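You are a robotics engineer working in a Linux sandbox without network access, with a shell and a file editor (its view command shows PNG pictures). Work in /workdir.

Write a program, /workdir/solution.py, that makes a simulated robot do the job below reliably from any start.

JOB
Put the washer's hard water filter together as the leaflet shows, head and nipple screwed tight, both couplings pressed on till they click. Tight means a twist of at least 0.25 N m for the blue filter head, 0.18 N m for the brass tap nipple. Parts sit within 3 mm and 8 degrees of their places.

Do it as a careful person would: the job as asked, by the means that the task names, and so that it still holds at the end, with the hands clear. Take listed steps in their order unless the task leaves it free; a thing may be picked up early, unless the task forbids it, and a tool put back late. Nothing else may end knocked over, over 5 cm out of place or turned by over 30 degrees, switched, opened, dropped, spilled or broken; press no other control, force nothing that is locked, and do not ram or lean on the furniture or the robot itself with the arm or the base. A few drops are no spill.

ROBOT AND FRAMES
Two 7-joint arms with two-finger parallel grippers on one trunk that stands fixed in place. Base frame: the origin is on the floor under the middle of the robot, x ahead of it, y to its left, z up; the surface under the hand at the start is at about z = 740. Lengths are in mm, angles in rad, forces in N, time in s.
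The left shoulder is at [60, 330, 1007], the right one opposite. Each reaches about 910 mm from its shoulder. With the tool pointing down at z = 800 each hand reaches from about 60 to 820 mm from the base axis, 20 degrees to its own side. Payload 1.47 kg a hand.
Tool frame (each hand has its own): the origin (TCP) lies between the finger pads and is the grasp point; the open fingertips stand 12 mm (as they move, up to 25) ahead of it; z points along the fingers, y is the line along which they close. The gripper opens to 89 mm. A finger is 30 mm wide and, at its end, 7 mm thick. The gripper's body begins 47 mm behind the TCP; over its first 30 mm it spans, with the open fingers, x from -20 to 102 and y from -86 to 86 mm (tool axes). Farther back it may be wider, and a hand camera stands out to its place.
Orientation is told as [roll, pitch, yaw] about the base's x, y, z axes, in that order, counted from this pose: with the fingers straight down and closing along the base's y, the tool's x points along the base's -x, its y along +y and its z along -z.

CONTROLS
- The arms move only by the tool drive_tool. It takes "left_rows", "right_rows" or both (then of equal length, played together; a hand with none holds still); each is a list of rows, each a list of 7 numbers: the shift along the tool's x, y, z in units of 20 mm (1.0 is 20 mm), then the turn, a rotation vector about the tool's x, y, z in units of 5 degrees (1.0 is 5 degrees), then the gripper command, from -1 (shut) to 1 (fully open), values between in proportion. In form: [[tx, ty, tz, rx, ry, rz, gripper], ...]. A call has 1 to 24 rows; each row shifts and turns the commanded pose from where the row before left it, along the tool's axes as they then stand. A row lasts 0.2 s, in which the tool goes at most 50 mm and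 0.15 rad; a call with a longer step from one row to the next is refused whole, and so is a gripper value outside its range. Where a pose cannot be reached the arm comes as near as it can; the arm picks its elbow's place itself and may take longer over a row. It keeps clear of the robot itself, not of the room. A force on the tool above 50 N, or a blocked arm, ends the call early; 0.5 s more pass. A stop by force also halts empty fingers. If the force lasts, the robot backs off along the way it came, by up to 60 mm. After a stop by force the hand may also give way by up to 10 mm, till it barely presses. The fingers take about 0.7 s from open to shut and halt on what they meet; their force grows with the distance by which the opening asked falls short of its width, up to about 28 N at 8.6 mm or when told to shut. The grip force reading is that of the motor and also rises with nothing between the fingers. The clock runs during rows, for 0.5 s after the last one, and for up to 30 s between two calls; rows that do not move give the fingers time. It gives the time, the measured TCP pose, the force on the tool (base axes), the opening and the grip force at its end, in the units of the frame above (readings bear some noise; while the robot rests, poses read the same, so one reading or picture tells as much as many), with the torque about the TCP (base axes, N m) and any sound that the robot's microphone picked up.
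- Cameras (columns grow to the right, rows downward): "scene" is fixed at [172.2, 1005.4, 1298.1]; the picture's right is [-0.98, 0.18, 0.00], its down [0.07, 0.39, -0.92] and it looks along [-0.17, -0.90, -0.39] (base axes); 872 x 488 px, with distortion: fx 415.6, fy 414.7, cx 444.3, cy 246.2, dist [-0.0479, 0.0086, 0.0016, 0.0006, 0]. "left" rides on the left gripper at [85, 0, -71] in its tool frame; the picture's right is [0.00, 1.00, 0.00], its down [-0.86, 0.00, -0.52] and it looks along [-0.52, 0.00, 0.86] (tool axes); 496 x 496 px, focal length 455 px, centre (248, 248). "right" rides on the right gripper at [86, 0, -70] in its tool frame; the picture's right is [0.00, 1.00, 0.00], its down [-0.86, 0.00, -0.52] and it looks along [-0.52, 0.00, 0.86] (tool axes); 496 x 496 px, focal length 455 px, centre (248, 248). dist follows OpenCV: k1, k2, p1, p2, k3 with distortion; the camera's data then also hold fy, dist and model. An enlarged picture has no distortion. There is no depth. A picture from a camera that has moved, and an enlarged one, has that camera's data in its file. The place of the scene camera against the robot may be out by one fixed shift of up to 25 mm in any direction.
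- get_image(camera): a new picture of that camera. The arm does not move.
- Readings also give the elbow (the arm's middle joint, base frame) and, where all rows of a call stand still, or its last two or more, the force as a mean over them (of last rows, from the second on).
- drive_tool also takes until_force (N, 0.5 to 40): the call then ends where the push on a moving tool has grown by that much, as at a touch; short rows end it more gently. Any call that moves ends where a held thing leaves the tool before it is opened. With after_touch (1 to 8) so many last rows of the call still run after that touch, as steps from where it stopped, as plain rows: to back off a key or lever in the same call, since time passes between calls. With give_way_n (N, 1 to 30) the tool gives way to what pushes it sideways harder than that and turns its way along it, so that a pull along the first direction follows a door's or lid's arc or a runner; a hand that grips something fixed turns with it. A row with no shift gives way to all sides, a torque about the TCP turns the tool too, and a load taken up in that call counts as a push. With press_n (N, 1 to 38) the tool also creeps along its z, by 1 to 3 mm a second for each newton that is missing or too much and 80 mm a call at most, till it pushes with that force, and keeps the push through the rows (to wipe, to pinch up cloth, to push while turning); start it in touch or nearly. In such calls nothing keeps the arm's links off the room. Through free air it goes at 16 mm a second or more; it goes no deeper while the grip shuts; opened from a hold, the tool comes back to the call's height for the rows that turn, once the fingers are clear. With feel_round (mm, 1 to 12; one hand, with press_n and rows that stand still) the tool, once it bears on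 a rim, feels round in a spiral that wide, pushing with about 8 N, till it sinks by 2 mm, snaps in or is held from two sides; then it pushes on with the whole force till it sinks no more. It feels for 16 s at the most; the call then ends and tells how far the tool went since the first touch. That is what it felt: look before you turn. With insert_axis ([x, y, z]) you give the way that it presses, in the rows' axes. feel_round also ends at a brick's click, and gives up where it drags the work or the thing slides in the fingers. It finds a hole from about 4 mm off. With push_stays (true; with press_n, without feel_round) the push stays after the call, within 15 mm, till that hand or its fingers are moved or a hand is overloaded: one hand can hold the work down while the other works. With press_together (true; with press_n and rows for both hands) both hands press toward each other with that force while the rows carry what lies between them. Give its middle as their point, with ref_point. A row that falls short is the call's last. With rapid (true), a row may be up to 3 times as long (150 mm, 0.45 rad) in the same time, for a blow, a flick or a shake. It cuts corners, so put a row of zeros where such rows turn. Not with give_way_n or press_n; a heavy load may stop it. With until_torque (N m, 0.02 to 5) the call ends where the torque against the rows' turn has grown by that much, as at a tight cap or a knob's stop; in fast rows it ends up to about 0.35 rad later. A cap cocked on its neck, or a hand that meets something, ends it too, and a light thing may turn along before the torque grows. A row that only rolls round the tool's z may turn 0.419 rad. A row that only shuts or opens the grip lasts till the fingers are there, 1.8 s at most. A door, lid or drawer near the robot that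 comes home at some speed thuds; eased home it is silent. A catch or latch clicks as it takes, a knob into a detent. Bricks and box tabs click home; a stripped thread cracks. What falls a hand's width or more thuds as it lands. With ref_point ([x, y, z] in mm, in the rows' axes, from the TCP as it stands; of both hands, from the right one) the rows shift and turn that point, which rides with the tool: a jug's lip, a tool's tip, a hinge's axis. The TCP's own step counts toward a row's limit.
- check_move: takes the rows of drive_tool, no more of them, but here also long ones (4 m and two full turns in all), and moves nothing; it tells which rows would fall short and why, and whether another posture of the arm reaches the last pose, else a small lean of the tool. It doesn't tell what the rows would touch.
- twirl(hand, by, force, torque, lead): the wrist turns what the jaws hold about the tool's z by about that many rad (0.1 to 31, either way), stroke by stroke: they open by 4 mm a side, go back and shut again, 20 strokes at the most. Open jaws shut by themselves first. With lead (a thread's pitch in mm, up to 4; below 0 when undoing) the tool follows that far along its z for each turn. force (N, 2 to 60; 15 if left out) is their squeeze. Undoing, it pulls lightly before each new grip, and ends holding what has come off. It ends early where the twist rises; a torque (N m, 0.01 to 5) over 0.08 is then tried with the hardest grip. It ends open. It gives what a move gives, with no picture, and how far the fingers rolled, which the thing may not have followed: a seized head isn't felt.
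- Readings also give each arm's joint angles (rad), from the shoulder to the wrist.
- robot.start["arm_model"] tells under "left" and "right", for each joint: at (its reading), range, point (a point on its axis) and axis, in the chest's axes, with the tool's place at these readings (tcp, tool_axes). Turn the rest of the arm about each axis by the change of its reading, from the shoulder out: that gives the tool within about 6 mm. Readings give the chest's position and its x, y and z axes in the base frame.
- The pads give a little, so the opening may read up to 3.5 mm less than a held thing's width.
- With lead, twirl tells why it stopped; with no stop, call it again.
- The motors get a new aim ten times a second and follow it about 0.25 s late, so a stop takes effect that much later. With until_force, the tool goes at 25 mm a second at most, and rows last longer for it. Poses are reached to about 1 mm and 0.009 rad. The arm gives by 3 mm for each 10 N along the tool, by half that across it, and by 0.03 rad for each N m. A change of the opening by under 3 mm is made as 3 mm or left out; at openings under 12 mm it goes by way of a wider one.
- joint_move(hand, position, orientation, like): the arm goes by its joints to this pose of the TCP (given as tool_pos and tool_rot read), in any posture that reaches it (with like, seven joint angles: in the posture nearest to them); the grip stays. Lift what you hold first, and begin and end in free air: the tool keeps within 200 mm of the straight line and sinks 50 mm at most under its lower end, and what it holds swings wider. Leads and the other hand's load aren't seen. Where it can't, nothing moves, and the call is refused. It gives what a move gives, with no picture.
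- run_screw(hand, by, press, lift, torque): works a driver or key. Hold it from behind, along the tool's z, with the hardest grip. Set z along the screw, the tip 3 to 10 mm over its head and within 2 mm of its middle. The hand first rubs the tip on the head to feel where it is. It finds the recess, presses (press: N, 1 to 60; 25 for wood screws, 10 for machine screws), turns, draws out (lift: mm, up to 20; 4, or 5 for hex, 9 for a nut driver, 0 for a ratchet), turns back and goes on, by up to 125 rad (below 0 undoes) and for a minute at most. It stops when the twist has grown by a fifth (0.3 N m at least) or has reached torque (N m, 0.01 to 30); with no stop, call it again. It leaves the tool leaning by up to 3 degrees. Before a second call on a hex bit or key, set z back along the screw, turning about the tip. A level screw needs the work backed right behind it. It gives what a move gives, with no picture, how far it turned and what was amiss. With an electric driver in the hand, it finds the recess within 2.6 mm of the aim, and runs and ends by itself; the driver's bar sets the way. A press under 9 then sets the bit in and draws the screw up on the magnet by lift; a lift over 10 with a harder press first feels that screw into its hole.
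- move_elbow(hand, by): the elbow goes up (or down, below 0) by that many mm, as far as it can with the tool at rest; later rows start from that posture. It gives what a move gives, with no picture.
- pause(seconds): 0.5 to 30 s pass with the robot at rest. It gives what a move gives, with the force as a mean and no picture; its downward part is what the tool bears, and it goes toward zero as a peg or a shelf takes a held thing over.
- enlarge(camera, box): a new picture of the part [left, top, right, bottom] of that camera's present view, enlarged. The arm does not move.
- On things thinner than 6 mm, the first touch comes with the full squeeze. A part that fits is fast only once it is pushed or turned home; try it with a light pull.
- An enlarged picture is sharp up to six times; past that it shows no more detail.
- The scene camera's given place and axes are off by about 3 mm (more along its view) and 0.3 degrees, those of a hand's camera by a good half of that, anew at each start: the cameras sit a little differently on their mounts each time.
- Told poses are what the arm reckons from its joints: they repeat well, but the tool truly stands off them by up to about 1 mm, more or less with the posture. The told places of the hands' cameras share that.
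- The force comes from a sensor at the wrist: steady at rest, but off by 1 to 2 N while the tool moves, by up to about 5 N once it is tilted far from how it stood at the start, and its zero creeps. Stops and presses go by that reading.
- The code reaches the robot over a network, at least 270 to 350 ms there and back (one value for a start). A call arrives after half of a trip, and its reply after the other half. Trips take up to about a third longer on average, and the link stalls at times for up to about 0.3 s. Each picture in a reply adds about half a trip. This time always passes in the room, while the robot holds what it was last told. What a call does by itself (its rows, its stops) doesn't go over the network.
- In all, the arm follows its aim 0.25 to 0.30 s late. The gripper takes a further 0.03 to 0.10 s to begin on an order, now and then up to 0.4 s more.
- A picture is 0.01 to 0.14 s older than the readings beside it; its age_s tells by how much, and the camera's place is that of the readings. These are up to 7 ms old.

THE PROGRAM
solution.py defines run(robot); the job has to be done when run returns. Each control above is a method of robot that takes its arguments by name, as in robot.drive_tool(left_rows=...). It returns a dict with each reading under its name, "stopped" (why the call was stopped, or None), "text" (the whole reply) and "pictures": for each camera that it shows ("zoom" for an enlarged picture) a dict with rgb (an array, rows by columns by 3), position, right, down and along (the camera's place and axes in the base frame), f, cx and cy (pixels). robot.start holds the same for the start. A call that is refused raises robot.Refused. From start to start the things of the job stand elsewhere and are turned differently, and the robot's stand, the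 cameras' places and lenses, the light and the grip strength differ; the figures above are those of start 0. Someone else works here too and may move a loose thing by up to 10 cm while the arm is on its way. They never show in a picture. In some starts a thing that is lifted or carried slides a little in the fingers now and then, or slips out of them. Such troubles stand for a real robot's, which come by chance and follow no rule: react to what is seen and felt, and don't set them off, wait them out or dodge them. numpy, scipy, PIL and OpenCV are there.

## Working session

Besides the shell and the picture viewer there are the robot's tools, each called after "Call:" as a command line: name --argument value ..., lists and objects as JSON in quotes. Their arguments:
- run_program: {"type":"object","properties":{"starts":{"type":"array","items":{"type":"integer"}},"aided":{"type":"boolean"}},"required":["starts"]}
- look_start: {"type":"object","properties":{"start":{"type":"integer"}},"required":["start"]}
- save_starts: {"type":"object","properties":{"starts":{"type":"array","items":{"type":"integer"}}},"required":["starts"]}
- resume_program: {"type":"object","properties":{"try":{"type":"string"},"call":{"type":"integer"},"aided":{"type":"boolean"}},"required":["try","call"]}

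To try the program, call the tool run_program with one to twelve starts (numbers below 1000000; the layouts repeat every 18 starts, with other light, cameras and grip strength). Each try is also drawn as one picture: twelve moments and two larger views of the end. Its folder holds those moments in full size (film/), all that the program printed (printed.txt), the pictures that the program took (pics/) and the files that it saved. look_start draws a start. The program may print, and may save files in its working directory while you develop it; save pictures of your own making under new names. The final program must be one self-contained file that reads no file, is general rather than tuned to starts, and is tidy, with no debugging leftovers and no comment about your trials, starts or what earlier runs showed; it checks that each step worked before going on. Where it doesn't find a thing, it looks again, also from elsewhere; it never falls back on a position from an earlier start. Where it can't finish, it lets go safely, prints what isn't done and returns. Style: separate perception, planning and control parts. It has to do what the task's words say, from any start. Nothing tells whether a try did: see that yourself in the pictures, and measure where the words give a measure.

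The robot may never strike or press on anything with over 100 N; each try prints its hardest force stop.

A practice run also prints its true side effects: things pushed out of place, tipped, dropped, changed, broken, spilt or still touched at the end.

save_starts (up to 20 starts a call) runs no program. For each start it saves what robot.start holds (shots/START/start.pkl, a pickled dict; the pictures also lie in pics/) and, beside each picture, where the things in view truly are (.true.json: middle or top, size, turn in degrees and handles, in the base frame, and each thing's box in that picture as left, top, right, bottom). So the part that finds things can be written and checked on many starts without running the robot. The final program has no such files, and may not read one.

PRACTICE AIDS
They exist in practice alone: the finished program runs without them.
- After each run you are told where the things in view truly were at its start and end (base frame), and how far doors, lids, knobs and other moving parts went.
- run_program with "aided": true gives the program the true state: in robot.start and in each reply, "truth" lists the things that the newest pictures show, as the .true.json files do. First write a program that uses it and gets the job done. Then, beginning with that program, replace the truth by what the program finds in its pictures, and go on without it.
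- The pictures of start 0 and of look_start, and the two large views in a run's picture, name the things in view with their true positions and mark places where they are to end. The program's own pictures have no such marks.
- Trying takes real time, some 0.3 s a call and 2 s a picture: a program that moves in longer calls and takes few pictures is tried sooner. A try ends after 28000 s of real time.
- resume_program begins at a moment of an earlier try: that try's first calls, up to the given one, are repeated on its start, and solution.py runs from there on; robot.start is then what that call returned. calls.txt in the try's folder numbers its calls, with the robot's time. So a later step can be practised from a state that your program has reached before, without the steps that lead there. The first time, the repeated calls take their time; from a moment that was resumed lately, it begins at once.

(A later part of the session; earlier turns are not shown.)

```bash
cd /workdir && cat src/2_perception.py
```

```text
# =====================================================================================
# Perception
# =====================================================================================

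WOOD_COLOUR = np.array([180.0, 160.0, 131.0])
EDGE_BINS = 8
GOOD_MATCH, FAIR_MATCH, POOR_MATCH = 0.5, 0.35, 0.2


def ramp(value, zero, one):
    return np.clip((value - zero) / (one - zero), 0, 1)


def band(value, low, high, soft):
    return ramp(value, low - soft, low) * ramp(value, high + soft, high)


def paint_maps(rgb):
    """How much each pixel looks like each paint, in a picture balanced on the table's wood."""
    hue, chroma, light = cv2.split(cv2.cvtColor(rgb / np.float32(WOOD_COLOUR[0]), cv2.COLOR_RGB2HSV))
    hue = (hue + 60) % 360 - 60
    neutral = ramp(chroma, 0.21, 0.13)
    bright = ramp(light, 1.15, 1.3) * ramp(chroma, 0.25, 0.35)
    vivid = np.maximum(ramp(chroma, 0.38, 0.52), bright)
    maps = {
        BLUE: band(hue, 190, 225, 20) * ramp(chroma, 0.08, 0.22),
        GREEN: band(hue, 100, 160, 25) * ramp(chroma, 0.08, 0.2),
        RED: band(hue, -15, 9, 8) * ramp(chroma, 0.25, 0.42),
        ORANGE: band(hue, 20, 40, 8) * vivid + 0.8 * band(hue, 48, 52, 8) * bright,
        BRASS: band(hue, 35, 56, 7) * vivid,
        YELLOW: band(hue, 45, 62, 6) * vivid * ramp(light, 0.45, 0.75),
        WHITE: neutral * ramp(light, 0.7, 1.15),
        STEEL: np.maximum(neutral, ramp(chroma, 0.4, 0.3) * ramp(light, 0.7, 0.45) * 0.7),
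        GREY: ramp(chroma, 0.24, 0.14) * band(light, 0.3, 0.8, 0.3),
        BLACK: ramp(light, 0.7, 0.4) * ramp(chroma, 0.42, 0.28),
        WOOD: band(hue, 28, 48, 8) * band(chroma, 0.23, 0.36, 0.07) * band(light, 0.45, 1.4, 0.15),
    }
    return np.clip([maps[paint] for paint in range(len(PAINTS))], 0, 1).astype(np.float32)


def finger_boxes(opening):
    """The corners of boxes round the fingers and their links, in the tool frame."""
    tip, inner = finger_reach(opening), opening / 2
    spans = [((-16, 16), (inner - 0.3, inner + 8), (tip + 1, tip - 12)),
             ((-16, 16), (inner - 0.3, inner + 15), (tip - 10, tip - 38)),
             ((-12, 12), (inner + 3, inner + 45), (tip - 30, -60))]
    return [np.array(list(product(*span))) * [1, side, 1] for span in spans for side in (1, -1)]


def camera_pose(picture):
    axes = np.column_stack([picture["right"], picture["down"], picture["along"]])
    return Pose(np.array(picture["position"], float), Rotation.from_matrix(axes).as_matrix())


class Lens:
    """What has been learnt about one hand's camera: its colour cast and how it truly sits."""

    MOUNT_SPREAD = np.array([1.5, 1.5, 2.2, 0.003, 0.003, 0.003])

    def __init__(self, picture, tool):
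        self.mount = tool.inverse() @ camera_pose(picture)
        self.focal, self.size = picture["f"], picture["rgb"].shape[0]
        self.centre = np.array([picture["cx"], picture["cy"]])
        self.cast = None
        self.error = np.zeros(6)
        self.calibrated = False

    @staticmethod
    def corrected(camera, error):
        return camera @ Pose(error[:3], turn(error[3:]))

    def box_round(self, tool, point, radius):
        """The part of the camera's view that shows a ball round this point."""
        seen = (tool @ self.mount).inverse().apply(point)
        half = np.clip(self.focal * radius / seen[2], self.size / 12, self.size / 2)
        x, y = np.clip(self.centre + self.focal * seen[:2] / seen[2], half, self.size - half)
        return [float(v) for v in (x - half, y - half, x + half, y + half)]

    def learn_cast(self, picture):
        """Take the colour cast from a picture whose middle shows mostly table."""
        middle = slice(self.size // 4, 3 * self.size // 4)
        cast = WOOD_COLOUR / np.median(picture["rgb"][middle, middle, :3], axis=(0, 1))
        self.cast = cast / cast[1]

    def calibrate(self, sightings):
        """Find the mounting error that makes views of one point agree; return what is left, in mm."""
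        rays = [view.camera.inverse().apply(point) for view, point in sightings]
        height = sightings[0][1][2]

        def misfits(unknowns):
            cameras = [self.corrected(view.told, unknowns[:6]) for view, _ in sightings]
            return np.concatenate([(camera.p + camera.R @ ray * (height - camera.p[2]) / (camera.R @ ray)[2])[:2]
                                   - unknowns[6:] for camera, ray in zip(cameras, rays)])

        best = least_squares(lambda x: np.concatenate([misfits(x) / 0.15, x[:6] / self.MOUNT_SPREAD]),
                             np.concatenate([np.zeros(6), sightings[0][1][:2]]), x_scale="jac").x
        left_over = float(np.abs(misfits(best)).max())
        if left_over < 0.6:
            self.error, self.calibrated = best[:6], True
        return left_over


class View:
    """One picture of a hand's camera, made ready for matching shapes near `focus`."""

    MARGIN = 90

    def __init__(self, picture, lens, opening, focus):
        self.told = camera_pose(picture)
        self.tool = self.told @ lens.mount.inverse()
        self.camera = lens.corrected(self.told, lens.error)
        self.eye = self.camera.p
        self.focal, self.centre = picture["f"], np.array([picture["cx"], picture["cy"]]) - 0.5
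        self.scale = self.focal / np.linalg.norm(focus - self.eye)
        rgb = np.asarray(picture["rgb"], np.float32)[..., :3]
        self.clear = np.ones(rgb.shape[:2], np.uint8)
        for box in finger_boxes(opening):
            self.cover(self.tool.apply(box), 0.0 if lens.calibrated else 2.5)
        self.rgb = self._balanced(rgb * lens.cast.astype(np.float32))
        self.shrink = min(1.0, 1.6 / self.scale)

    def _balanced(self, rgb):
        sample = rgb[::4, ::4]
        hue, chroma, light = cv2.split(cv2.cvtColor(sample, cv2.COLOR_RGB2HSV))
        wood = (self.clear[::4, ::4] > 0) & (hue > 25) & (hue < 50) & (chroma > 0.2) & (chroma < 0.4) & (light > 40)
        return rgb * np.float32(WOOD_COLOUR[0] / (np.percentile(light[wood], 60) if wood.mean() > 0.05 else 130))

    def project(self, points):
        seen = (points - self.eye) @ self.camera.R
        return self.centre + self.focal * seen[..., :2] / np.maximum(seen[..., 2:], 1.0)

    def on_level(self, pixels, z):
        flat = (np.asarray(pixels, float) - self.centre) / self.focal
        rays = np.concatenate([flat, np.ones(flat.shape[:-1] + (1,))], -1) @ self.camera.R.T
        return self.eye + rays * (z - self.eye[2]) / np.minimum(rays[..., 2:], -0.05)

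    def cover(self, points, margin=0.0):
        """Leave out the region in which these points lie."""
        points = np.concatenate([points + margin * side * axis for axis in self.camera.R.T[:2] for side in (1, -1)])
        cv2.fillConvexPoly(self.clear, cv2.convexHull(np.round(self.project(points)).astype(np.int32)), 0)

    def shows(self, points):
        pixels = np.round(self.project(points)).astype(int)
        inside = ((pixels >= 2) & (pixels < len(self.clear) - 2)).all(-1)
        pixels = pixels * inside[..., None]
        return inside & (self.clear[pixels[..., 1], pixels[..., 0]] > 0)

    def _shrunk(self, image):
        return cv2.resize(image, None, fx=self.shrink, fy=self.shrink, interpolation=cv2.INTER_AREA)

    def small(self, points):
        """Where points fall in the reduced maps."""
        return (self.project(points) + 0.5) * self.shrink - 0.5

    @cached_property
    def tone(self):
        return cv2.GaussianBlur(np.sqrt(self.rgb), (0, 0), 1.0)

    @cached_property
    def paints(self):
        return paint_maps(cv2.GaussianBlur(self._shrunk(self.rgb), (0, 0), 0.6))

    @cached_property
    def darkness(self):
        return ramp(self._shrunk(self.rgb)[..., 1], 150, 60)

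    @cached_property
    def clear_small(self):
        return self._shrunk(self.clear.astype(np.float32)) > 0.9

    @cached_property
    def evidence(self):
        """Maps of paints and of edges in each direction, framed by a margin that tells nothing."""
        tone = cv2.GaussianBlur(np.sqrt(self._shrunk(self.rgb)), (0, 0), 0.7)
        gx, gy = (cv2.Sobel(tone, cv2.CV_32F, *order) / 8 for order in ((1, 0), (0, 1)))
        slopes = [np.linalg.norm(gx * np.cos(a) + gy * np.sin(a), axis=2) for a in np.arange(EDGE_BINS) * np.pi / EDGE_BINS]
        whole = np.sqrt((gx ** 2 + gy ** 2).sum(2))
        edges = [cv2.GaussianBlur((slope ** 2 / (whole ** 2 + 0.12)) ** 2, (0, 0), 0.6) for slope in slopes]
        maps = np.where(self.clear_small, np.concatenate([self.paints, edges]), 0.25).astype(np.float32)
        return np.pad(maps, ((0, 0), (self.MARGIN,) * 2, (self.MARGIN,) * 2), constant_values=0.25)

    def edge_normals(self, features):
        pixels = self.project(features.edges)
        return pixels, unit(self.project(features.edges + 0.1 * features.tangents) - pixels)[:, ::-1] * [1, -1]

    def nearest_edges(self, pixels, normals, reach):
        """Distance along each normal to the clearest edge within reach, and its contrast."""
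        steps = np.arange(-np.ceil(reach) - 1.5, np.ceil(reach) + 1.6, 0.5)
        line = (pixels[:, None] + normals[:, None] * steps[:, None]).astype(np.float32)
        tones = cv2.remap(self.tone, line[..., 0], line[..., 1], cv2.INTER_LINEAR, borderMode=cv2.BORDER_REPLICATE)
        contrast, steps = np.linalg.norm(tones[:, 4:] - tones[:, :-4], axis=2), steps[2:-2]
        left, middle, right = contrast[:, :-2], contrast[:, 1:-1], contrast[:, 2:]
        peaks = middle * ((middle >= left) & (middle > right))
        row, best = np.arange(len(pixels)), np.argmax(peaks * np.exp(-(steps[1:-1] / reach) ** 2), 1)
        left, middle, right = left[row, best], middle[row, best], right[row, best]
        offset = np.clip(0.25 * (right - left) / np.maximum(2 * middle - left - right, 1e-6), -0.25, 0.25)
        return steps[1:-1][best] + offset, peaks[row, best]


def match_shifts(view, thing, shifts):
    """How well the thing, moved by each of the shifts, explains the picture (0 to 1)."""
    features = thing.part.shape.features(thing.pose, view.eye)
    if not len(features.faces) or not len(features.edges):
        return np.zeros(len(shifts))
    maps = view.evidence
    size = maps.shape[1]
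    moves = np.round(view.small(thing.middle + shifts) - view.small(thing.middle)).astype(int)

    def mean_at(points, layers):
        pixels = np.round(view.small(points)).astype(int) + view.MARGIN
        places = np.clip(pixels + moves[:, None], 0, size - 1)
        return maps.ravel()[(layers * size + places[..., 1]) * size + places[..., 0]].mean(1)

    normals = view.edge_normals(features)[1]
    directions = np.round(np.arctan2(normals[:, 1], normals[:, 0]) * EDGE_BINS / np.pi).astype(int) % EDGE_BINS
    thin = slice(None, None, 1 + len(normals) // 150)
    outline = mean_at(features.edges[thin], len(PAINTS) + directions[thin])
    paint = mean_at(features.faces, features.paints)
    apart = 1 - mean_at(features.fringe, thing.part.key_paint) if len(features.fringe) else 1.0
    return np.sqrt(outline * paint * apart)


def best_match(view, guesses, reach, step=1.5, axes=np.eye(3)[:2]):
    """The best of the guesses, each tried at all shifts along the axes within reach."""
    offsets = np.arange(-round(reach / step), round(reach / step) + 1) * step
    shifts = np.array(list(product(offsets, repeat=len(axes)))) @ axes
    best = replace(guesses[0], match=0.0)
    for guess in guesses:
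        scores = match_shifts(view, guess, shifts)
        if scores.max() > best.match:
            best = Thing(guess.part, guess.pose.shifted(shifts[scores.argmax()]), float(scores.max()))
    return best


def refine(view, thing, freedom, axes=np.eye(3)):
    """Fit the thing's edges to the picture.

    `freedom` gives the expected error of three shifts along `axes` and three turns about them.
    """
    change = np.zeros(6)
    middle, pose = thing.middle, thing.pose
    for reach in (2.5, 1.8, 1.2, 0.8, 0.6, 0.5):
        features = thing.part.shape.features(pose, view.eye).kept(view.shows)
        if len(features.edges) < 20:
            return replace(thing, match=0.0)
        pixels, normals = view.edge_normals(features)
        distances, contrast = view.nearest_edges(pixels, normals, max(1.5, reach * view.scale))
        motions = list(axes.T) + [np.cross(axis, features.edges - middle) for axis in axes.T]
        slopes = np.column_stack([np.sum((view.project(features.edges + 1e-3 * m) - pixels) * normals, 1) * 1e3
                                  for m in motions])
        spread, step = max(0.7, 0.25 * reach * view.scale), np.zeros(6)
        prior = 1 / np.maximum(freedom, 1e-5) ** 2
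        for _ in range(4):
            weights = 0.1 * np.minimum(contrast / 0.8, 1) ** 2 / (spread ** 2 + (distances - slopes @ step) ** 2)
            step = np.linalg.solve(slopes.T * weights @ slopes + np.diag(prior),
                                   slopes.T @ (weights * distances) - prior * change)
        change += step
        rotation = turn(axes @ change[3:])
        pose = Pose(middle + axes @ change[:3] + rotation @ (thing.pose.p - middle), rotation @ thing.pose.R)
    fitted = Thing(thing.part, pose)
    return replace(fitted, match=float(match_shifts(view, fitted, np.zeros((1, 3)))[0]))


def resting(part, place, heading, tilt, floor=TABLE):
    """The part at rest on a level floor, with its middle over this place."""
    axes = tilted(heading, tilt)
    if part is BOWL:
        return Thing(part, Pose(at_height(place, floor), axes))
    origin = place - axes[:, 2] * part.shape.height / 2
    return Thing(part, Pose(at_height(origin, floor + part.shape.depth_below(axes[:, 2])), axes))


def ways_to_rest(part, view, spot):
    """All the ways in which the part could rest so as to show its key paint at this pixel."""
    headings = np.arange(0, 360, 15) * DEG
    if part is BOWL:
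        centre = view.on_level(spot, TABLE + BASE_HEIGHT)
        return [resting(part, centre - 25 * level(h), h, 0.0) for h in headings]
    floors = (TABLE + REST_HEIGHT, TABLE) if part is RING else (TABLE,)
    ways = [(0.0, tilt, floor) for tilt in ((0.0,) if part.reversible else (0.0, np.pi)) for floor in floors]
    ways += [(h, tilt, TABLE) for tilt in part.lies_at for h in (headings[:12] if part.reversible else headings)]
    guesses = []
    for way in ways:
        guess = resting(part, np.zeros(3), *way)
        guesses.append(resting(part, view.on_level(spot, guess.middle[2]), *way))
    return guesses


def settle(view, thing):
    """Refine a thing that rests on the table, or on something level."""
    if thing.part is BOWL:
        return refine(view, thing, np.array([5, 5, 0, 0, 0, 0.2]))
    if abs(thing.pose.z[2]) > 0.99:
        return refine(view, thing, np.array([5, 5, 0, 0, 0, 0]))
    return refine(view, thing, np.array([5, 5, 0.3, 0, 0.05, 0.2]), tilted(heading_of(thing.pose.z)))


def likely_spots(view, part, allowed, count):
    """Pixels round which the part's key paint stands out from the table."""
    size = view.scale * view.shrink * (38 if part is BOWL else part.shape.radius)
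    paint = view.darkness if part is RING else view.paints[part.key_paint]
    inside, around = (cv2.GaussianBlur(paint * view.clear_small, (0, 0), k * size) for k in (0.55, 1.6))
    response = inside - 0.8 * around
    on_wood = cv2.GaussianBlur(view.paints[WOOD], (0, 0), size + 12 * view.scale * view.shrink) > 0.25
    rows, columns = np.nonzero((response == ndimage.maximum_filter(response, int(size) | 1)) & (response > 0.025) & on_wood)
    spots = (np.column_stack([columns, rows]) + 0.5) / view.shrink - 0.5
    spots = spots[np.argsort(-response[rows, columns])]
    return [spot for spot in spots if allowed(view.on_level(spot, TABLE + 10))][:count]


def likelihood(thing):
    """A thing's match, less a little where it would have had to be turned over."""
    return thing.match * (0.9 if thing.tilt > 150 * DEG else 1.0)


def detect_at(view, part, spot, reach=14.0):
    """The best way in which the part could rest about this pixel."""
    rough = [best_match(view, [guess], reach, reach / 7) for guess in ways_to_rest(part, view, spot)]
    rough = sorted(rough, key=likelihood, reverse=True)[:3]
    return max([settle(view, best_match(view, [thing], reach / 7, 0.7)) for thing in rough
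                if thing.match >= 0.6 * rough[0].match], key=likelihood)


def detect(view, part, allowed, count=3):
    """Places where the picture seems to show the part, the likeliest first."""
    found = [detect_at(view, part, spot, 30.0 if part is BOWL else 14.0)
             for spot in likely_spots(view, part, allowed, count)]
    return sorted(found, key=likelihood, reverse=True)


def identify(view, guess):
    """Which part an enlarged view shows where this one was guessed."""
    spot = view.project(guess.middle)
    rivals = [recheck(view, guess)]
    if guess.part is not BOWL:
        rivals += [detect_at(view, step.part, spot) for step in LEAFLET if step.part is not guess.part]
    return max(rivals, key=likelihood)


def recheck(view, thing):
    """The thing as this picture shows it, if it is still about where it was."""
    if thing.part is BOWL:
        turned = [Thing(BOWL, thing.pose.rolled(angle * DEG)) for angle in (0, -6, 6)]
        return settle(view, best_match(view, turned, 9.0, 1.0))
    as_before = settle(view, best_match(view, [thing], 9.0, 1.0))
    afresh = detect_at(view, thing.part, view.project(thing.middle))
    return afresh if likelihood(afresh) > likelihood(as_before) + 0.02 else as_before


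def fit_landmark(view, landmark):
    """Where an upright part of the filter is, at its known height."""
    return refine(view, best_match(view, [landmark], 5.0, 0.7), np.array([3.0, 3.0, 0, 0, 0, 0]))


def fit_in_hand(view, load):
    """Where a held part sits between the fingers; it may have slid or swung along their pads."""
    pads = view.tool.R
    expected = Thing(load.part, view.tool @ load.pose)
    freedom = np.array([1.0, 0.25, 0.5, 0.004, 0.02, 0.0])
    if load.part is RING:
        freedom = np.array([1.0, 0.8, 0.5, 0.02, 0.02, 0.0])
    kept = refine(view, expected, freedom, pads)
    swung = [turned_about(expected, pads[:, 1] * angle * DEG) for angle in (0, -10, 10, -20, 20)]
    slid = refine(view, best_match(view, swung, 10.0, 1.0, pads.T[::2]), freedom * [4, 1, 8, 1, 5, 0], pads)
    best = slid if slid.match > kept.match + 0.03 else kept
    return Thing(load.part, view.tool.inverse() @ best.pose, best.match)


def turned_about(thing, rotation_vector):
    rotation = turn(rotation_vector)
    return Thing(thing.part, Pose(thing.middle + rotation @ (thing.pose.p - thing.middle), rotation @ thing.pose.R))


def fit_height(view, thing, low, high):
    """The part, kept on its upright axis, at the height between these that suits the picture best."""
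    middle = Thing(thing.part, Pose(at_height(thing.pose.p, TABLE + (low + high) / 2), thing.pose.R))
    guesses = [replace(middle, pose=middle.pose.shifted(UP * z)) for z in np.arange(low - high, high - low + 1, 8.0) / 2]
    return refine(view, best_match(view, guesses, 2.0, 0.5, UP[None]), np.array([0.3, 0.3, 2.0, 0.01, 0.01, 0.0]))


class Room:
    """The table as the pictures show it: its near edge, the wall at its right and what stands on it."""

    CELL = 5.0
    XS, YS = np.arange(150, 1000, CELL), np.arange(-750, 460, CELL)
    LEAFLET_LEAN = 33 * DEG

    def __init__(self):
        self.cells = np.stack(np.broadcast_arrays(self.XS[:, None], self.YS, TABLE), -1)
        self.colours = []
        self.near, self.wall, self.doubt = 250.0, -490.0, 90.0
        self.back = np.full(len(self.YS), 2000.0)
        self.clutter = []

    def add(self, view):
        pixels = view.project(self.cells).astype(np.float32)
        colour = cv2.remap(cv2.blur(view.rgb, (3, 3)), pixels[..., 0], pixels[..., 1], cv2.INTER_LINEAR)
        self.colours.append(np.where(view.shows(self.cells)[..., None], colour, np.nan))

    @staticmethod
    def _rise(places, layers, within):
        """Where, along the first axis of the layers, the values rise most."""
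        steps = np.ma.masked_invalid(np.concatenate([layer[3:] - layer[:-3] for layer in layers], 1))
        rises = np.ma.median(steps, axis=1).filled(0.0) * (steps.count(1) > 20)
        middles = (places[3:] + places[:-3]) / 2
        return float(middles[np.argmax(np.convolve(rises, np.ones(3), "same") * within(middles))])

    def measure(self, things):
        """Work out the bounds; every thing that was found lies inside them."""
        places = np.array([thing.middle[:2] for thing in things])
        self.doubt = 5.0
        light = [np.log(colour[:, self.YS > -450, 0] + 5) for colour in self.colours]
        self.near = self._rise(self.XS, light, lambda x: x < places[:, 0].min() - 15)
        warmth = [np.log((colour[..., 1] + 5) / (colour[..., 2] + 5))[self.XS > self.near + 20].T for colour in self.colours]
        self.wall = self._rise(self.YS, warmth, lambda y: y < places[:, 1].min() - 15)
        wood = np.max([paint_maps(np.nan_to_num(colour))[WOOD] for colour in self.colours], 0)
        seen = np.any([np.isfinite(colour[..., 0]) for colour in self.colours], 0)
        apart = np.linalg.norm(self.cells[:, :, None, :2] - places, axis=-1).min(-1)
        other = (wood < 0.35) & seen & (apart > 45) & (self.XS[:, None] > self.near + 25) & (self.YS > self.wall + 30)
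        large = other & ndimage.binary_opening(ndimage.binary_closing(other, np.ones((3, 3))) | ~seen, np.ones((14, 14)))
        large = ndimage.binary_opening(large, np.ones((3, 14)))
        self.back = ndimage.minimum_filter1d(np.where(large, self.XS[:, None], 2000.0).min(0), 13)
        small = ndimage.binary_opening(other & (apart > 110) & (self.XS[:, None] < self.back - 20), np.ones((3, 3)))
        self.clutter = [(*self.cells[box].mean((0, 1))[:2], self.CELL * np.hypot(*small[box].shape) / 2, TABLE + 40)
                        for box in ndimage.find_objects(ndimage.label(small)[0])]

    def behind(self, points):
        return np.interp(points[..., 1], self.YS, self.back)

    def clearance(self, points):
        """Distance to the wall, or to the leaflet that leans back from its foot."""
        leaflet = ((self.behind(points) - points[..., 0]) * np.cos(self.LEAFLET_LEAN)
                   + (points[..., 2] - TABLE) * np.sin(self.LEAFLET_LEAN))
        return np.minimum(points[..., 1] - self.wall, leaflet)

    def holds(self, point):
        """Whether a part may lie here."""
        return self.inset(point) > -self.doubt and point[0] < 830 and point[1] < 400

    def inset(self, points):
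        """How far inside the table's bounds the points lie."""
        return np.minimum.reduce([points[..., 0] - self.near, points[..., 1] - self.wall, self.behind(points) - points[..., 0]])
```

```bash
cd /workdir && cat src/3_planning.py
```

```text
# =====================================================================================
# Planning
# =====================================================================================

HEADINGS = np.arange(0, 360, 15) * DEG
FINGER_HALF_WIDTH = 15.0
STANDOFF = 75.0  # how far back along its fingers a hand waits before it closes in
HOVER = 62.0  # how far over its seat a held part waits
HOLD_OPENING = 78.0
STROKE = 125 * DEG
MIDFIELD = np.array([470.0, -100.0, TABLE])


class Arm:
    """The kinematics of one arm, for many poses at once, with its elbow up."""

    WRIST_REACH = 641.0
    FREE = [0, 1, 3, 4, 5]

    def __init__(self, model, chest):
        self.at, self.limits = np.array(model["at"]), np.array(model["range"])
        self.points, self.axes = chest.apply(model["point"]), unit(model["axis"]) @ chest.R.T
        self.tool = chest @ Pose(np.array(model["tcp"]), Rotation.from_matrix(np.transpose(model["tool_axes"])).as_matrix())
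        self.shoulder = self.points[0]

    def forward(self, angles):
        """The tool's places and axes, and a point on each joint's axis with that axis."""
        count = len(angles)
        turns = turn((self.axes * (angles - self.at)[..., None]).reshape(-1, 3)).reshape(count, 7, 3, 3)
        rotation, shift = np.tile(np.eye(3), (count, 1, 1)), np.zeros((count, 3))
        points, axes = np.empty((count, 7, 3)), np.empty((count, 7, 3))
        for i in range(7):
            points[:, i], axes[:, i] = rotation @ self.points[i] + shift, rotation @ self.axes[i]
            rotation = rotation @ turns[:, i]
            shift = points[:, i] - rotation @ self.points[i]
        return shift + rotation @ self.tool.p, rotation @ self.tool.R, points, axes

    def solve(self, poses):
        """Joint angles for the poses, and how awkward each posture is (inf where there is none)."""
        places, goals = np.array([pose.p for pose in poses]), np.array([pose.R for pose in poses])
        outward = places - 247 * goals[..., 2] - self.shoulder
        angles = np.tile([0.0, 0.2, 0.0, 1.7, 0.0, 1.2, 0.0], (len(poses), 1))
        angles[:, 0] = self.axes[0, 2] * np.arctan2(outward[:, 1], outward[:, 0])
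        for _ in range(18):
            tips, frames, points, axes = self.forward(angles)
            error = np.hstack([(places - tips) / 300, goals[..., 2] - frames[..., 2]])
            slopes = np.concatenate([np.cross(axes, tips[:, None] - points) / 300,
                                     np.cross(axes, frames[:, None, :, 2])], 2)[:, self.FREE]
            step = np.linalg.solve(slopes @ slopes.transpose(0, 2, 1) + 1e-3 * np.eye(5), slopes @ error[..., None])[..., 0]
            angles[:, self.FREE] += step * 0.5 / np.maximum(np.abs(step).max(1, keepdims=True), 0.5)
        tips, frames, points, _ = self.forward(angles)
        across = np.einsum("nij,ni->nj", frames, goals[..., 0])
        angles[:, 6] = wrap(np.sign(self.axes[6] @ self.tool.z) * np.arctan2(across[:, 1], across[:, 0]))
        spare = np.minimum(angles - self.limits[:, 0], self.limits[:, 1] - angles).min(1)
        stretch = np.linalg.norm(points[:, 5] - self.shoulder, axis=1)
        cost = (2 * ramp(spare, 0.5, 0.1) + 3 * ramp(stretch, 590, self.WRIST_REACH) + 3 * ramp(stretch, 280, 180)
                + 5 * ramp(angles[:, 5], 0.7, 0.3) + ramp(np.abs(angles[:, 4]), 0.8, 1.8))
        possible = ((np.linalg.norm(places - tips, axis=1) < 2) & (np.linalg.norm(error, axis=1) < 0.02) & (spare > 0.12)
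                    & (stretch < self.WRIST_REACH) & (angles[:, 5] > 0.3))
        return angles, np.where(possible, cost, np.inf)


def spread_over(*spans, spacing=17.0):
    """Points on the faces of a box."""
    grids = [np.linspace(low, high, max(2, int(abs(high - low) / spacing) + 2)) for low, high in spans]
    return [point for point in product(*grids) if any(v in span for v, span in zip(point, spans))]


@lru_cache(maxsize=100)
def hand_points(opening):
    """Points on the fingers, and on the rest of the hand with its camera, in the tool frame."""
    tip, inner = finger_reach(opening), opening / 2
    finger = (spread_over((-15, 15), (inner, inner + 7), (tip, tip - 11))
              + spread_over((-15, 15), (inner + 13, inner + 14), (tip - 11, tip - 37)))
    link = [point for x in (-12, 12) for point in np.linspace((x, inner + 22, tip - 34), (x, 53 + 0.4 * opening, -35 - 0.35 * opening), 4)]
    camera = [(x, y, z) for x, z in ((74, -79), (99, -64), (111, -84), (86, -98), (92, -81), (62, -106), (45, -117))
              for y in (-14, 0, 14)]
    body = (spread_over((-22, 28), (-53, 53), (-45, -100)) + spread_over((-38, 38), (-50, 50), (-110, -180), spacing=25.0)
            + spread_over((-57, -40), (-25, 25), (-80, -118), spacing=25.0))
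    mirror = np.array([1, -1, 1])
    return np.vstack([finger, finger * mirror]), np.vstack([link, link * mirror, camera, body])


def outline_points(part):
    """Points on a part's outside, in its own frame."""
    if part is BOWL:
        return np.vstack([part.shape.rim[::8], outline_points(FLANGE) + UP * (NECK_TOP - 3)])
    return np.concatenate([Solid.around(radius, height, HEADINGS[::2]) for radius, height in part.shape.corners])


@dataclass
class World:
    """What is believed: the room, the loose things and what has been fitted so far."""

    room: Room = field(default_factory=Room)
    things: dict = field(default_factory=dict)
    fitted: dict = field(default_factory=dict)  # the height of each fitted part's origin
    clicked: set = field(default_factory=set)
    last_seen: dict = field(default_factory=dict)
    rest: np.ndarray = None  # where the ring's wooden rest stands
    station: np.ndarray = None  # where the bowl was found to be well placed

    def forget(self, part):
        self.last_seen[part] = self.things.pop(part).middle

    def seat(self, part, height):
        """The part upright at this height over its place in the filter."""
        bowl = self.things[BOWL].pose
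        aside = SPIGOT_PLACE if part in (GREY_COUPLING, SPIGOT) else 0.0
        return Thing(part, bowl @ Pose(np.array([aside, 0.0, height]), np.eye(3)))

    def landmark(self, part=None):
        """What shows best where this part's seat is."""
        if part is GREY_COUPLING:
            return self.seat(SPIGOT, BASE_HEIGHT)
        top = next((p for p in (NIPPLE, HEAD, RING) if p in self.fitted and p is not part), None)
        return self.seat(top, self.fitted[top]) if top else self.seat(FLANGE, FLANGE_HEIGHT)

    def posts_of(self, thing):
        """Upright cylinders (x, y, radius, top) that contain the thing."""
        shape = thing.part.shape
        if thing.part is not BOWL:
            ends = [thing.pose.p + thing.pose.z * shape.height * k for k in (0.25, 0.75)]
            lying = np.hypot(*thing.pose.z[:2])
            top = thing.middle[2] + shape.height / 2 * abs(thing.pose.z[2]) + shape.radius * lying
            return [(*end[:2], shape.radius + 3 * lying, top) for end in ends]
        spans = [(x, 31.0, BASE_HEIGHT) for x in (-5.0, 20.0, 45.0)] + [(0.0, 28.0, NECK_TOP), (SPIGOT_PLACE, 7.0, SPIGOT_TOP)]
        for part, height in self.fitted.items():
            spans.append((SPIGOT_PLACE * (part is GREY_COUPLING), part.shape.radius, height + part.shape.height))
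        return [(*thing.pose.apply([x, 0, 0])[:2], radius, TABLE + top) for x, radius, top in spans]

    def posts(self, ignore=()):
        posts = [post for part, thing in self.things.items() if part not in ignore for post in self.posts_of(thing)]
        if self.rest is not None and RING not in ignore:
            posts.append((*self.rest[:2], REST_RADIUS, TABLE + REST_HEIGHT))
        return np.array(posts + self.room.clutter).reshape(-1, 4)

    def room_at(self, places, ignore=()):
        """How much bare table there is round each place."""
        posts = self.posts(ignore)
        gaps = np.linalg.norm(places[:, None, :2] - posts[:, :2], axis=2) - posts[:, 2]
        return np.minimum(gaps.min(1, initial=np.inf), self.room.inset(places) - 15)


@dataclass(frozen=True)
class Grasp:
    """Where a hand takes a thing, and how the thing then sits in its tool frame."""

    hand: object
    pose: Pose
    load: Thing
    width: float
    cost: float

    @property
    def opening(self):
        return self.width + {RING: 10.0, BOWL: 24.0}.get(self.load.part, 18.0)


def fingers_at(tips, axes, width):
    """The tool pose that puts the middle of the fingertips here."""
    return Pose(tips - finger_reach(width) * axes[:, 2], axes)


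def backed_off(pose, distance=STANDOFF):
    return pose.shifted(-distance * pose.z)


def top_grasps(hand, thing, lean):
    """Grasps of an upright thing from above, with the hand leaning so far toward its camera."""
    part = thing.part
    upright = thing.pose if part is BOWL else Pose(thing.pose.p, np.eye(3))
    walls = product((RING_WALL, -RING_WALL), (0, 5 * DEG, 10 * DEG)) if part is RING else [(0.0, 0.0)]
    for (aside, side), heading in product(walls, HEADINGS):
        axes = tool_axes(heading, lean)
        tips = upright.p + UP * (part.tips + 9 * abs(np.sin(lean))) + aside * axes[:, 1]
        load = Thing(part, fingers_at(tips, axes, part.width).inverse() @ upright)
        pose = fingers_at(tips, tool_axes(heading, lean, side * np.sign(aside)), part.width)
        swing = abs(load.pose.R[0, 0]) if part is BOWL else 0.0
        yield Grasp(hand, pose, load, part.width, (0.45 * abs(lean) + 0.5 * side) / DEG + swing)


def side_grasps(hand, thing, leans, side=0.0):
    """Grasps across a lying thing, with the hand leaning toward its top and by `side` round its axis."""
    part, heading = thing.part, thing.heading
    lying = Pose(thing.pose.p, tilted(heading, thing.tilt))
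    for lean, camera_low in product(leans, (True, False)):
        axes = tool_axes(heading, lean) if camera_low else tool_axes(heading + np.pi, -lean)
        half_edge = FINGER_HALF_WIDTH * (level(heading) * np.cos(lean) - UP * np.sin(lean))
        rise = TABLE + 2.0 + 22 * abs(side) - 2 * half_edge[2] - lying.p[2]
        corner = lying.p + UP * rise + level(heading) * (1.5 - rise * lying.z[2]) / np.sin(thing.tilt)
        load = fingers_at(corner + half_edge, axes, part.girth).inverse() @ lying
        yield Grasp(hand, lying.rolled(side) @ load.inverse(), Thing(part, load), part.girth, 0.4 * abs(side) / DEG)


def cheapest(options, costs, what):
    if not len(options) or not np.isfinite(np.min(costs)):
        raise NoWay(f"no way to {what}")
    return options[int(np.argmin(costs))]


class Planner:
    """Chooses poses and routes that the arms reach and that keep clear of everything."""

    def __init__(self, world, hands):
        self.world, self.hands = world, hands

    @staticmethod
    def _arm_balls(places, frames, joints):
        chain = [joints[:, 0], joints[:, 3], joints[:, 5], places - 247 * frames[..., 2], places - 170 * frames[..., 2]]
        centres = [start + k * (end - start) for start, end, count in zip(chain, chain[1:], (4, 6, 2, 2))
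                   for k in np.arange(1, count + 1) / count]
        return np.stack(centres, 1), np.repeat([65.0, 62.0, 52.0, 42.0], (4, 6, 2, 2))

    def _gaps_to_other_arm(self, hand, points, centres, radii):
        other = next(h for h in self.hands if h is not hand)
        (its_centres,), its_radii = self._arm_balls(*other.arm.forward(other.joints[None])[:3])
        its_hand = cKDTree(other.pose.apply(np.vstack(hand_points(round(other.opening)))))
        gaps = [its_hand.query(points, distance_upper_bound=80)[0] - 6, its_hand.query(centres)[0] - radii]
        for centre, radius in zip(its_centres, its_radii):
            gaps.append(np.linalg.norm(points[:, ::3] - centre, axis=2) - radius)
            gaps.append(np.linalg.norm(centres - centre, axis=2) - radius - radii)
        return gaps

    def clearance(self, hand, angles, opening, poses=None, load=None, ignore=(), landing=False, alone=False):
        """The least gap round hand, load and arm in each posture.

        In a `landing` the fingers and the load may come to the table; `alone` leaves the other arm out.
        """
        places, frames, joints, _ = hand.arm.forward(angles)
        if poses is not None:
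            places, frames = np.array([pose.p for pose in poses]), np.array([pose.R for pose in poses])
        fingers, body = hand_points(round(opening))
        carried = load.pose.apply(outline_points(load.part)) if load else np.zeros((0, 3))
        points = places[:, None] + np.vstack([body, fingers, carried]) @ frames.transpose(0, 2, 1)
        centres, radii = self._arm_balls(places, frames, joints)
        gaps = [points[:, :len(body) if landing else None, 2] - TABLE, self.world.room.clearance(points),
                centres[..., 2] - TABLE - radii, self.world.room.clearance(centres) - radii]
        lowest = points[..., 2].min(0)
        for x, y, radius, top in self.world.posts(ignore):
            low = points[:, lowest < top + 40]
            beside, above = np.hypot(low[..., 0] - x, low[..., 1] - y) - radius, low[..., 2] - top
            gaps.append(np.where((beside > 0) & (above > 0), np.hypot(beside, above), np.maximum(beside, above)))
            gaps.append(np.hypot(np.hypot(centres[..., 0] - x, centres[..., 1] - y), np.maximum(centres[..., 2] - top, 0)) - radii - radius)
        if not alone:
            gaps += self._gaps_to_other_arm(hand, points, centres, radii)
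        return np.min([gap.min(1, initial=np.inf) for gap in gaps], 0)

    def rate(self, hand, poses, opening, least=3.0, **surroundings):
        """How awkward each pose is for the hand: inf where it is out of reach or has too little room."""
        angles, costs = hand.arm.solve(poses)
        some = np.flatnonzero(np.isfinite(costs))
        if len(some):
            gaps = self.clearance(hand, angles[some], opening, [poses[i] for i in some], **surroundings)
            costs[some] += np.where(gaps < least, np.inf, 12 * np.exp(-np.maximum(gaps, 0) / 11))
        return costs

    def rate_landings(self, hand, poses, opening, ignore=(), load=None):
        """As `rate`, for poses to which the hand comes along its fingers."""
        costs = self.rate(hand, poses, opening, ignore=ignore, load=load, landing=True, alone=True)
        for distance, least in ((STANDOFF / 2, 3.0), (STANDOFF, 8.0)):
            some = np.flatnonzero(np.isfinite(costs))
            if len(some):
                costs[some] += 0.3 * self.rate(hand, [backed_off(poses[i], distance) for i in some], opening, least,
                                               ignore=ignore, alone=True)
        return costs

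    def ranked(self, grasps):
        """Those of the grasps that can be made, the easiest first."""
        rated = []
        for hand in self.hands:
            own = [grasp for grasp in grasps if grasp.hand is hand]
            if own:
                costs = self.rate_landings(hand, [grasp.pose for grasp in own], own[0].opening, [own[0].load.part])
                rated += [replace(g, cost=g.cost + c) for g, c in zip(own, costs) if np.isfinite(g.cost + c)]
        return sorted(rated, key=lambda grasp: grasp.cost)

    # Fitting parts

    def seatings(self, hand, step, load, width):
        """Tool poses that hold the load on the rim of its seat, and how awkward each is."""
        mouth, depth = self.world.seat(step.part, step.mouth).pose, step.mouth - (step.home if step.clicks else step.lodged)
        poses = [mouth.rolled(heading) @ load.pose.inverse() for heading in HEADINGS]
        ignore = [step.part] if step.part is GREY_COUPLING else [step.part, BOWL]
        costs = self.rate(hand, [pose.shifted(-depth * UP) for pose in poses], width + 12, ignore=ignore, landing=True, alone=True)
        costs += 0.3 * self.rate(hand, [pose.shifted(HOVER * UP) for pose in poses], width + 12, ignore=ignore, alone=True)
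        over_all = max(HOVER, 210 - step.mouth) if YELLOW_COUPLING in self.world.fitted else HOVER
        return poses, costs + 0.5 * hand.arm.solve([pose.shifted(over_all * UP) for pose in poses])[1]

    def grasp_to_fit(self, thing, step):
        """The best grasp of an upright part with which it can also be fitted, or None."""
        grasps = []
        for hand, lean in product(self.hands, (0,) if thing.part is RING else (0, -6, 6, -12, 12, -18, 18)):
            own = list(top_grasps(hand, thing, lean * DEG))
            onward = self.seatings(hand, step, own[0].load, thing.part.width)[1].min()
            grasps += [replace(grasp, cost=grasp.cost + onward) for grasp in own if np.isfinite(onward)]
        return next(iter(self.ranked(grasps)), None)

    # Moving things about on the table

    def _places(self, spacing):
        places = np.array(list(product(np.arange(300, 680, spacing), np.arange(-420, 200, spacing), [TABLE])))
        return places[self.world.room.inset(places) > 55]

    def free_spots(self, hand, part, near, count):
        """Roomy places on the table that the hand reaches with ease, not too far from here."""
        places = self._places(20.0)
        room = self.world.room_at(places, [part])
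        reach = np.linalg.norm((places - hand.arm.shoulder)[:, :2], axis=1)
        costs = (0.06 * np.linalg.norm(places - near, axis=1) + 0.2 * np.maximum(np.abs(reach - 470) - 60, 0)
                 - np.minimum(room, 90) + 0.4 * np.maximum(170 - self.world.room.inset(places), 0))
        if BOWL in self.world.things:
            costs += 0.5 * np.maximum(190 - np.linalg.norm(places - self.world.things[BOWL].pose.p, axis=1), 0)
        spots = []
        for i in np.argsort(costs):
            if room[i] > part.shape.radius + 20 and len(spots) < count and all(level_distance(places[i], s) > 70 for s in spots):
                spots.append(places[i])
        return spots

    def _landings(self, hand, load, opening, goals_for):
        goals, costs = goals_for(hand)
        poses = [goal.pose @ load.pose.inverse() for goal in goals]
        return goals, (costs + self.rate_landings(hand, poses, opening, [load.part], load) if goals else costs)

    def _best_move(self, grasps, goals_for, what):
        """The best of the grasps for reaching one of the goals, which `goals_for` lists with their costs."""
        goals_for = lru_cache(goals_for)
        costs = [grasp.cost + self._landings(grasp.hand, grasp.load, grasp.opening, goals_for)[1].min(initial=np.inf)
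                 for grasp in grasps]
        return cheapest(grasps, costs, what), goals_for

    def landing(self, hand, goals_for):
        """The best of the goals for what the hand holds, as it holds it."""
        return cheapest(*self._landings(hand, hand.load, hand.opening + 18, goals_for), f"put the {hand.load.part.name} down")

    def _resting_goals(self, hand, part, near, tilts):
        ways = list(product(enumerate(self.free_spots(hand, part, at_height(near, TABLE), 5)), HEADINGS[::2], tilts))
        return ([resting(part, spot, heading, tilt) for (_, spot), heading, tilt in ways],
                np.array([0.5 * rank + 8 * (tilt - tilts[0]) for (rank, _), _, tilt in ways]))

    def stand_up(self, thing):
        """How to take a lying thing and set it on its foot; let go a little aslant, it rights itself."""
        leans = np.arange(25, 61, 5) * DEG
        grasps = self.ranked([grasp for hand in self.hands for grasp in side_grasps(hand, thing, leans)])
        return self._best_move(grasps[:7], lambda hand: self._resting_goals(hand, thing.part, thing.middle, (6 * DEG, 14 * DEG)),
                               f"stand the {thing.part.name} up")

    def shift(self, thing):
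        """How to bring a thing, as it rests, to where there is more room to handle it."""
        lying = thing.tilt > 30 * DEG

        def goals_for(hand):
            goals, costs = self._resting_goals(hand, thing.part, MIDFIELD, (thing.tilt * lying,))
            if lying and goals:
                onward = [list(side_grasps(hand, goal, [50 * DEG]))[1] for goal in goals]
                costs = costs + self.rate_landings(hand, [g.pose for g in onward], onward[0].opening, [thing.part])
            return goals, costs

        if lying:
            grasps = [g for hand, side in product(self.hands, (0, -10, 10, -18, 18))
                      for g in side_grasps(hand, thing, np.arange(-30, 31, 10) * DEG, side * DEG)]
        else:
            grasps = [g for hand in self.hands for lean in (0, -10, 10, -20) for g in top_grasps(hand, thing, lean * DEG)]
        return self._best_move(self.ranked(grasps)[:3], goals_for, f"shift the {thing.part.name}")

    def put_aside(self, hand):
        """Where to set down what the hand holds, in the attitude in which it is held."""
        held = Thing(hand.load.part, hand.pose @ hand.load.pose)
        tilts = (held.tilt,) if held.tilt > 30 * DEG else (0.0,)
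        return self.landing(hand, lambda _: self._resting_goals(hand, held.part, held.middle, tilts))

    # The bowl's station

    @staticmethod
    def hold_pose(bowl):
        """Where the left hand pinches the base, leaning in over the spigot."""
        axes = tool_axes(heading_of(bowl.R[:, 0]), 37 * DEG)
        return fingers_at(bowl.apply([55.0, 0.0, 2.0]) - FINGER_HALF_WIDTH * axes[:, 0], axes, 2 * BASE_HALF_WIDTH)

    def rate_stations(self, bowls):
        """How awkward the job would be with the bowl at each of these poses."""
        left = self.hands[0]
        gone = [BOWL] + [step.part for step in LEAFLET[:4]] + [HEAD]
        costs = self.rate_landings(left, [self.hold_pose(bowl) for bowl in bowls], HOLD_OPENING, gone)
        costs += np.array([4 * abs(wrap(heading_of(bowl.R[:, 0]) - 80 * DEG)) ** 2 for bowl in bowls])
        for hand, height in zip(self.hands, (220.0, 290.0)):
            away = [heading_of(bowl.p - hand.arm.shoulder) for bowl in bowls]
            costs += hand.arm.solve([Pose(bowl.p + height * UP, tool_axes(h)) for bowl, h in zip(bowls, away)])[1]
            costs += [3 * ramp(level_distance(bowl.p, hand.arm.shoulder), 540, 660) for bowl in bowls]
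        axis, toe = (self.world.room_at(np.array([bowl.apply([x, 0, 0]) for bowl in bowls]), [BOWL]) for x in (0, 45))
        return np.where(np.minimum(axis, toe) < 42, np.inf, costs + 8 * ramp(axis, 105, 45) ** 2 + 2 * ramp(toe, 70, 40))

    def move_to_station(self):
        """How to bring the bowl to where both hands can work on it; None if it is well placed."""
        bowl = self.world.things[BOWL]
        places = self._places(20.0)
        places = places[(self.world.room_at(places, [BOWL]) > 42) & (places[:, 1] > -220)]
        stations = [Pose(place, tilted(heading * DEG)) for place in places for heading in (55, 75, 95)]
        costs = self.rate_stations([bowl.pose] + stations)
        if costs[0] < costs.min() + 3:
            return None
        costs = costs[1:] + 0.004 * np.array([level_distance(station.p, bowl.pose.p) for station in stations])
        best = np.argsort(costs)[:25]
        grasps = self.ranked([g for hand in self.hands for lean in (0, -8, 8) for g in top_grasps(hand, bowl, lean * DEG)])
        return self._best_move(grasps[:14], lambda _: ([Thing(BOWL, stations[i]) for i in best], costs[best]), "move the bowl")

    def stroke_start(self, hand, grip):
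        """The roll of this grip on the tower from which a whole stroke of screwing is free."""
        starts = [Pose(grip, tool_axes(heading)) for heading in HEADINGS]
        stages = [[start.rolled(k * STROKE) for start in starts] for k in np.linspace(0, 1.1, 6)]
        costs = np.mean([self.rate(hand, poses, 66, ignore=[BOWL]) for poses in stages], 0)
        rolled = hand.arm.solve(stages[-1])[0][:, 6] - hand.arm.solve(starts)[0][:, 6]
        return cheapest(starts, np.where(np.abs(rolled) < np.pi, costs, np.inf), "turn the part")

    # Looking and travelling

    def viewpoint(self, hands, target, distance, slope, heading):
        """A hand and its pose to see the target from this far, as nearly as may be from this side."""
        options, costs = [], []
        for hand in hands:
            mount = hand.lens.mount
            frames = [tool_axes(heading + offset, np.arccos(-mount.z[0]) - slope) for offset in HEADINGS]
            poses = [Pose(target - axes @ (mount.p + distance * mount.z), axes) for axes in frames]
            options += [(hand, pose) for pose in poses]
            costs += list(self.rate(hand, poses, hand.opening, 20.0, alone=True) + 6 * np.abs(wrap(HEADINGS)))
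        return cheapest(options, costs, "get a view")

    def opposite_views(self, hand, point):
        """Four poses over a point: from two opposite sides, each near and far."""
        rounds = [[Pose(point + UP * height, tool_axes(heading + side)) for side, height in
                   ((0, 110), (0, 35), (np.pi, 35), (np.pi, 110))] for heading in HEADINGS]
        costs = self.rate(hand, sum(rounds, []), hand.opening, 10.0, alone=True).reshape(-1, 4).sum(1)
        return cheapest(rounds, costs, "look at the bowl from both sides")

    def _leg_is_clear(self, hand, start, end):
        """Whether the straight way between two postures has room, and more of it far from its ends."""
        angles = np.linspace(start, end, 8 + int(12 * np.abs(end - start).max()))
        places, frames = hand.arm.forward(angles)[:2]
        astray = np.linalg.norm(np.cross(places - places[0], unit(places[-1] - places[0])), axis=1).max()
        if astray > 180 or places[:, 2].min() < min(places[[0, -1], 2]) - 40:
            return False
        gaps = self.clearance(hand, angles, hand.opening, load=hand.load, ignore=[hand.load.part] if hand.load else ())
        sweep = level_distance(places[0], places[-1]) + 100 * np.linalg.norm(turn_between(frames[0], frames[-1]))
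        growth = np.linspace(0, 0.1 * sweep, len(gaps))
        return (gaps >= np.minimum(np.minimum(gaps[0] + growth, gaps[-1] + growth[::-1]) - 3, 22)).all()

    def routes(self, hand, goal):
        """Clear routes to the goal, the shortest first, as lists of (pose, joint angles)."""
        def above(pose):
            outward = at_height(pose.p - hand.arm.shoulder, 0.0)
            ways = [UP, UP - 0.45 * unit(outward)][:1 + (np.linalg.norm(outward) > 590)]
            return [pose.shifted(way * (z - pose.p[2])) for z in (835, 875, 925, 985, 1050) if z > pose.p[2] + 10 for way in ways]

        side = np.sign(hand.arm.shoulder[1])
        hubs = [Pose(np.array([x, y * side, 1060.0]), tool_axes(heading))
                for x, y in ((300, 365), (430, 200), (450, 0))
                for heading in (heading_of(hand.pose.R[:, 0]), heading_of(goal.R[:, 0]), -0.3 * side)]
        poses, stages = [hand.pose, goal], []
        for stage in (above(hand.pose), hubs, above(goal)):
            stages.append([()] + [(len(poses) + i,) for i in range(len(stage))])
            poses += stage
        angles, costs = hand.arm.solve(poses)
        angles[0], costs[0] = hand.joints, 0.0
        ways = [(0, *sum(stops, ()), 1) for stops in product(*stages)]
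        ways = [way for way in ways if np.isfinite(costs[list(way)]).all()]
        is_clear = lru_cache(None)(lambda start, end: self._leg_is_clear(hand, angles[start], angles[end]))
        for way in sorted(ways, key=lambda way: (0.4 + np.linalg.norm(np.diff(angles[list(way)], axis=0), axis=1)).sum()):
            if is_clear(*way[-2:]) and all(is_clear(*leg) for leg in zip(way, way[1:])):
                yield [(poses[i], angles[i]) for i in way[1:]]
```

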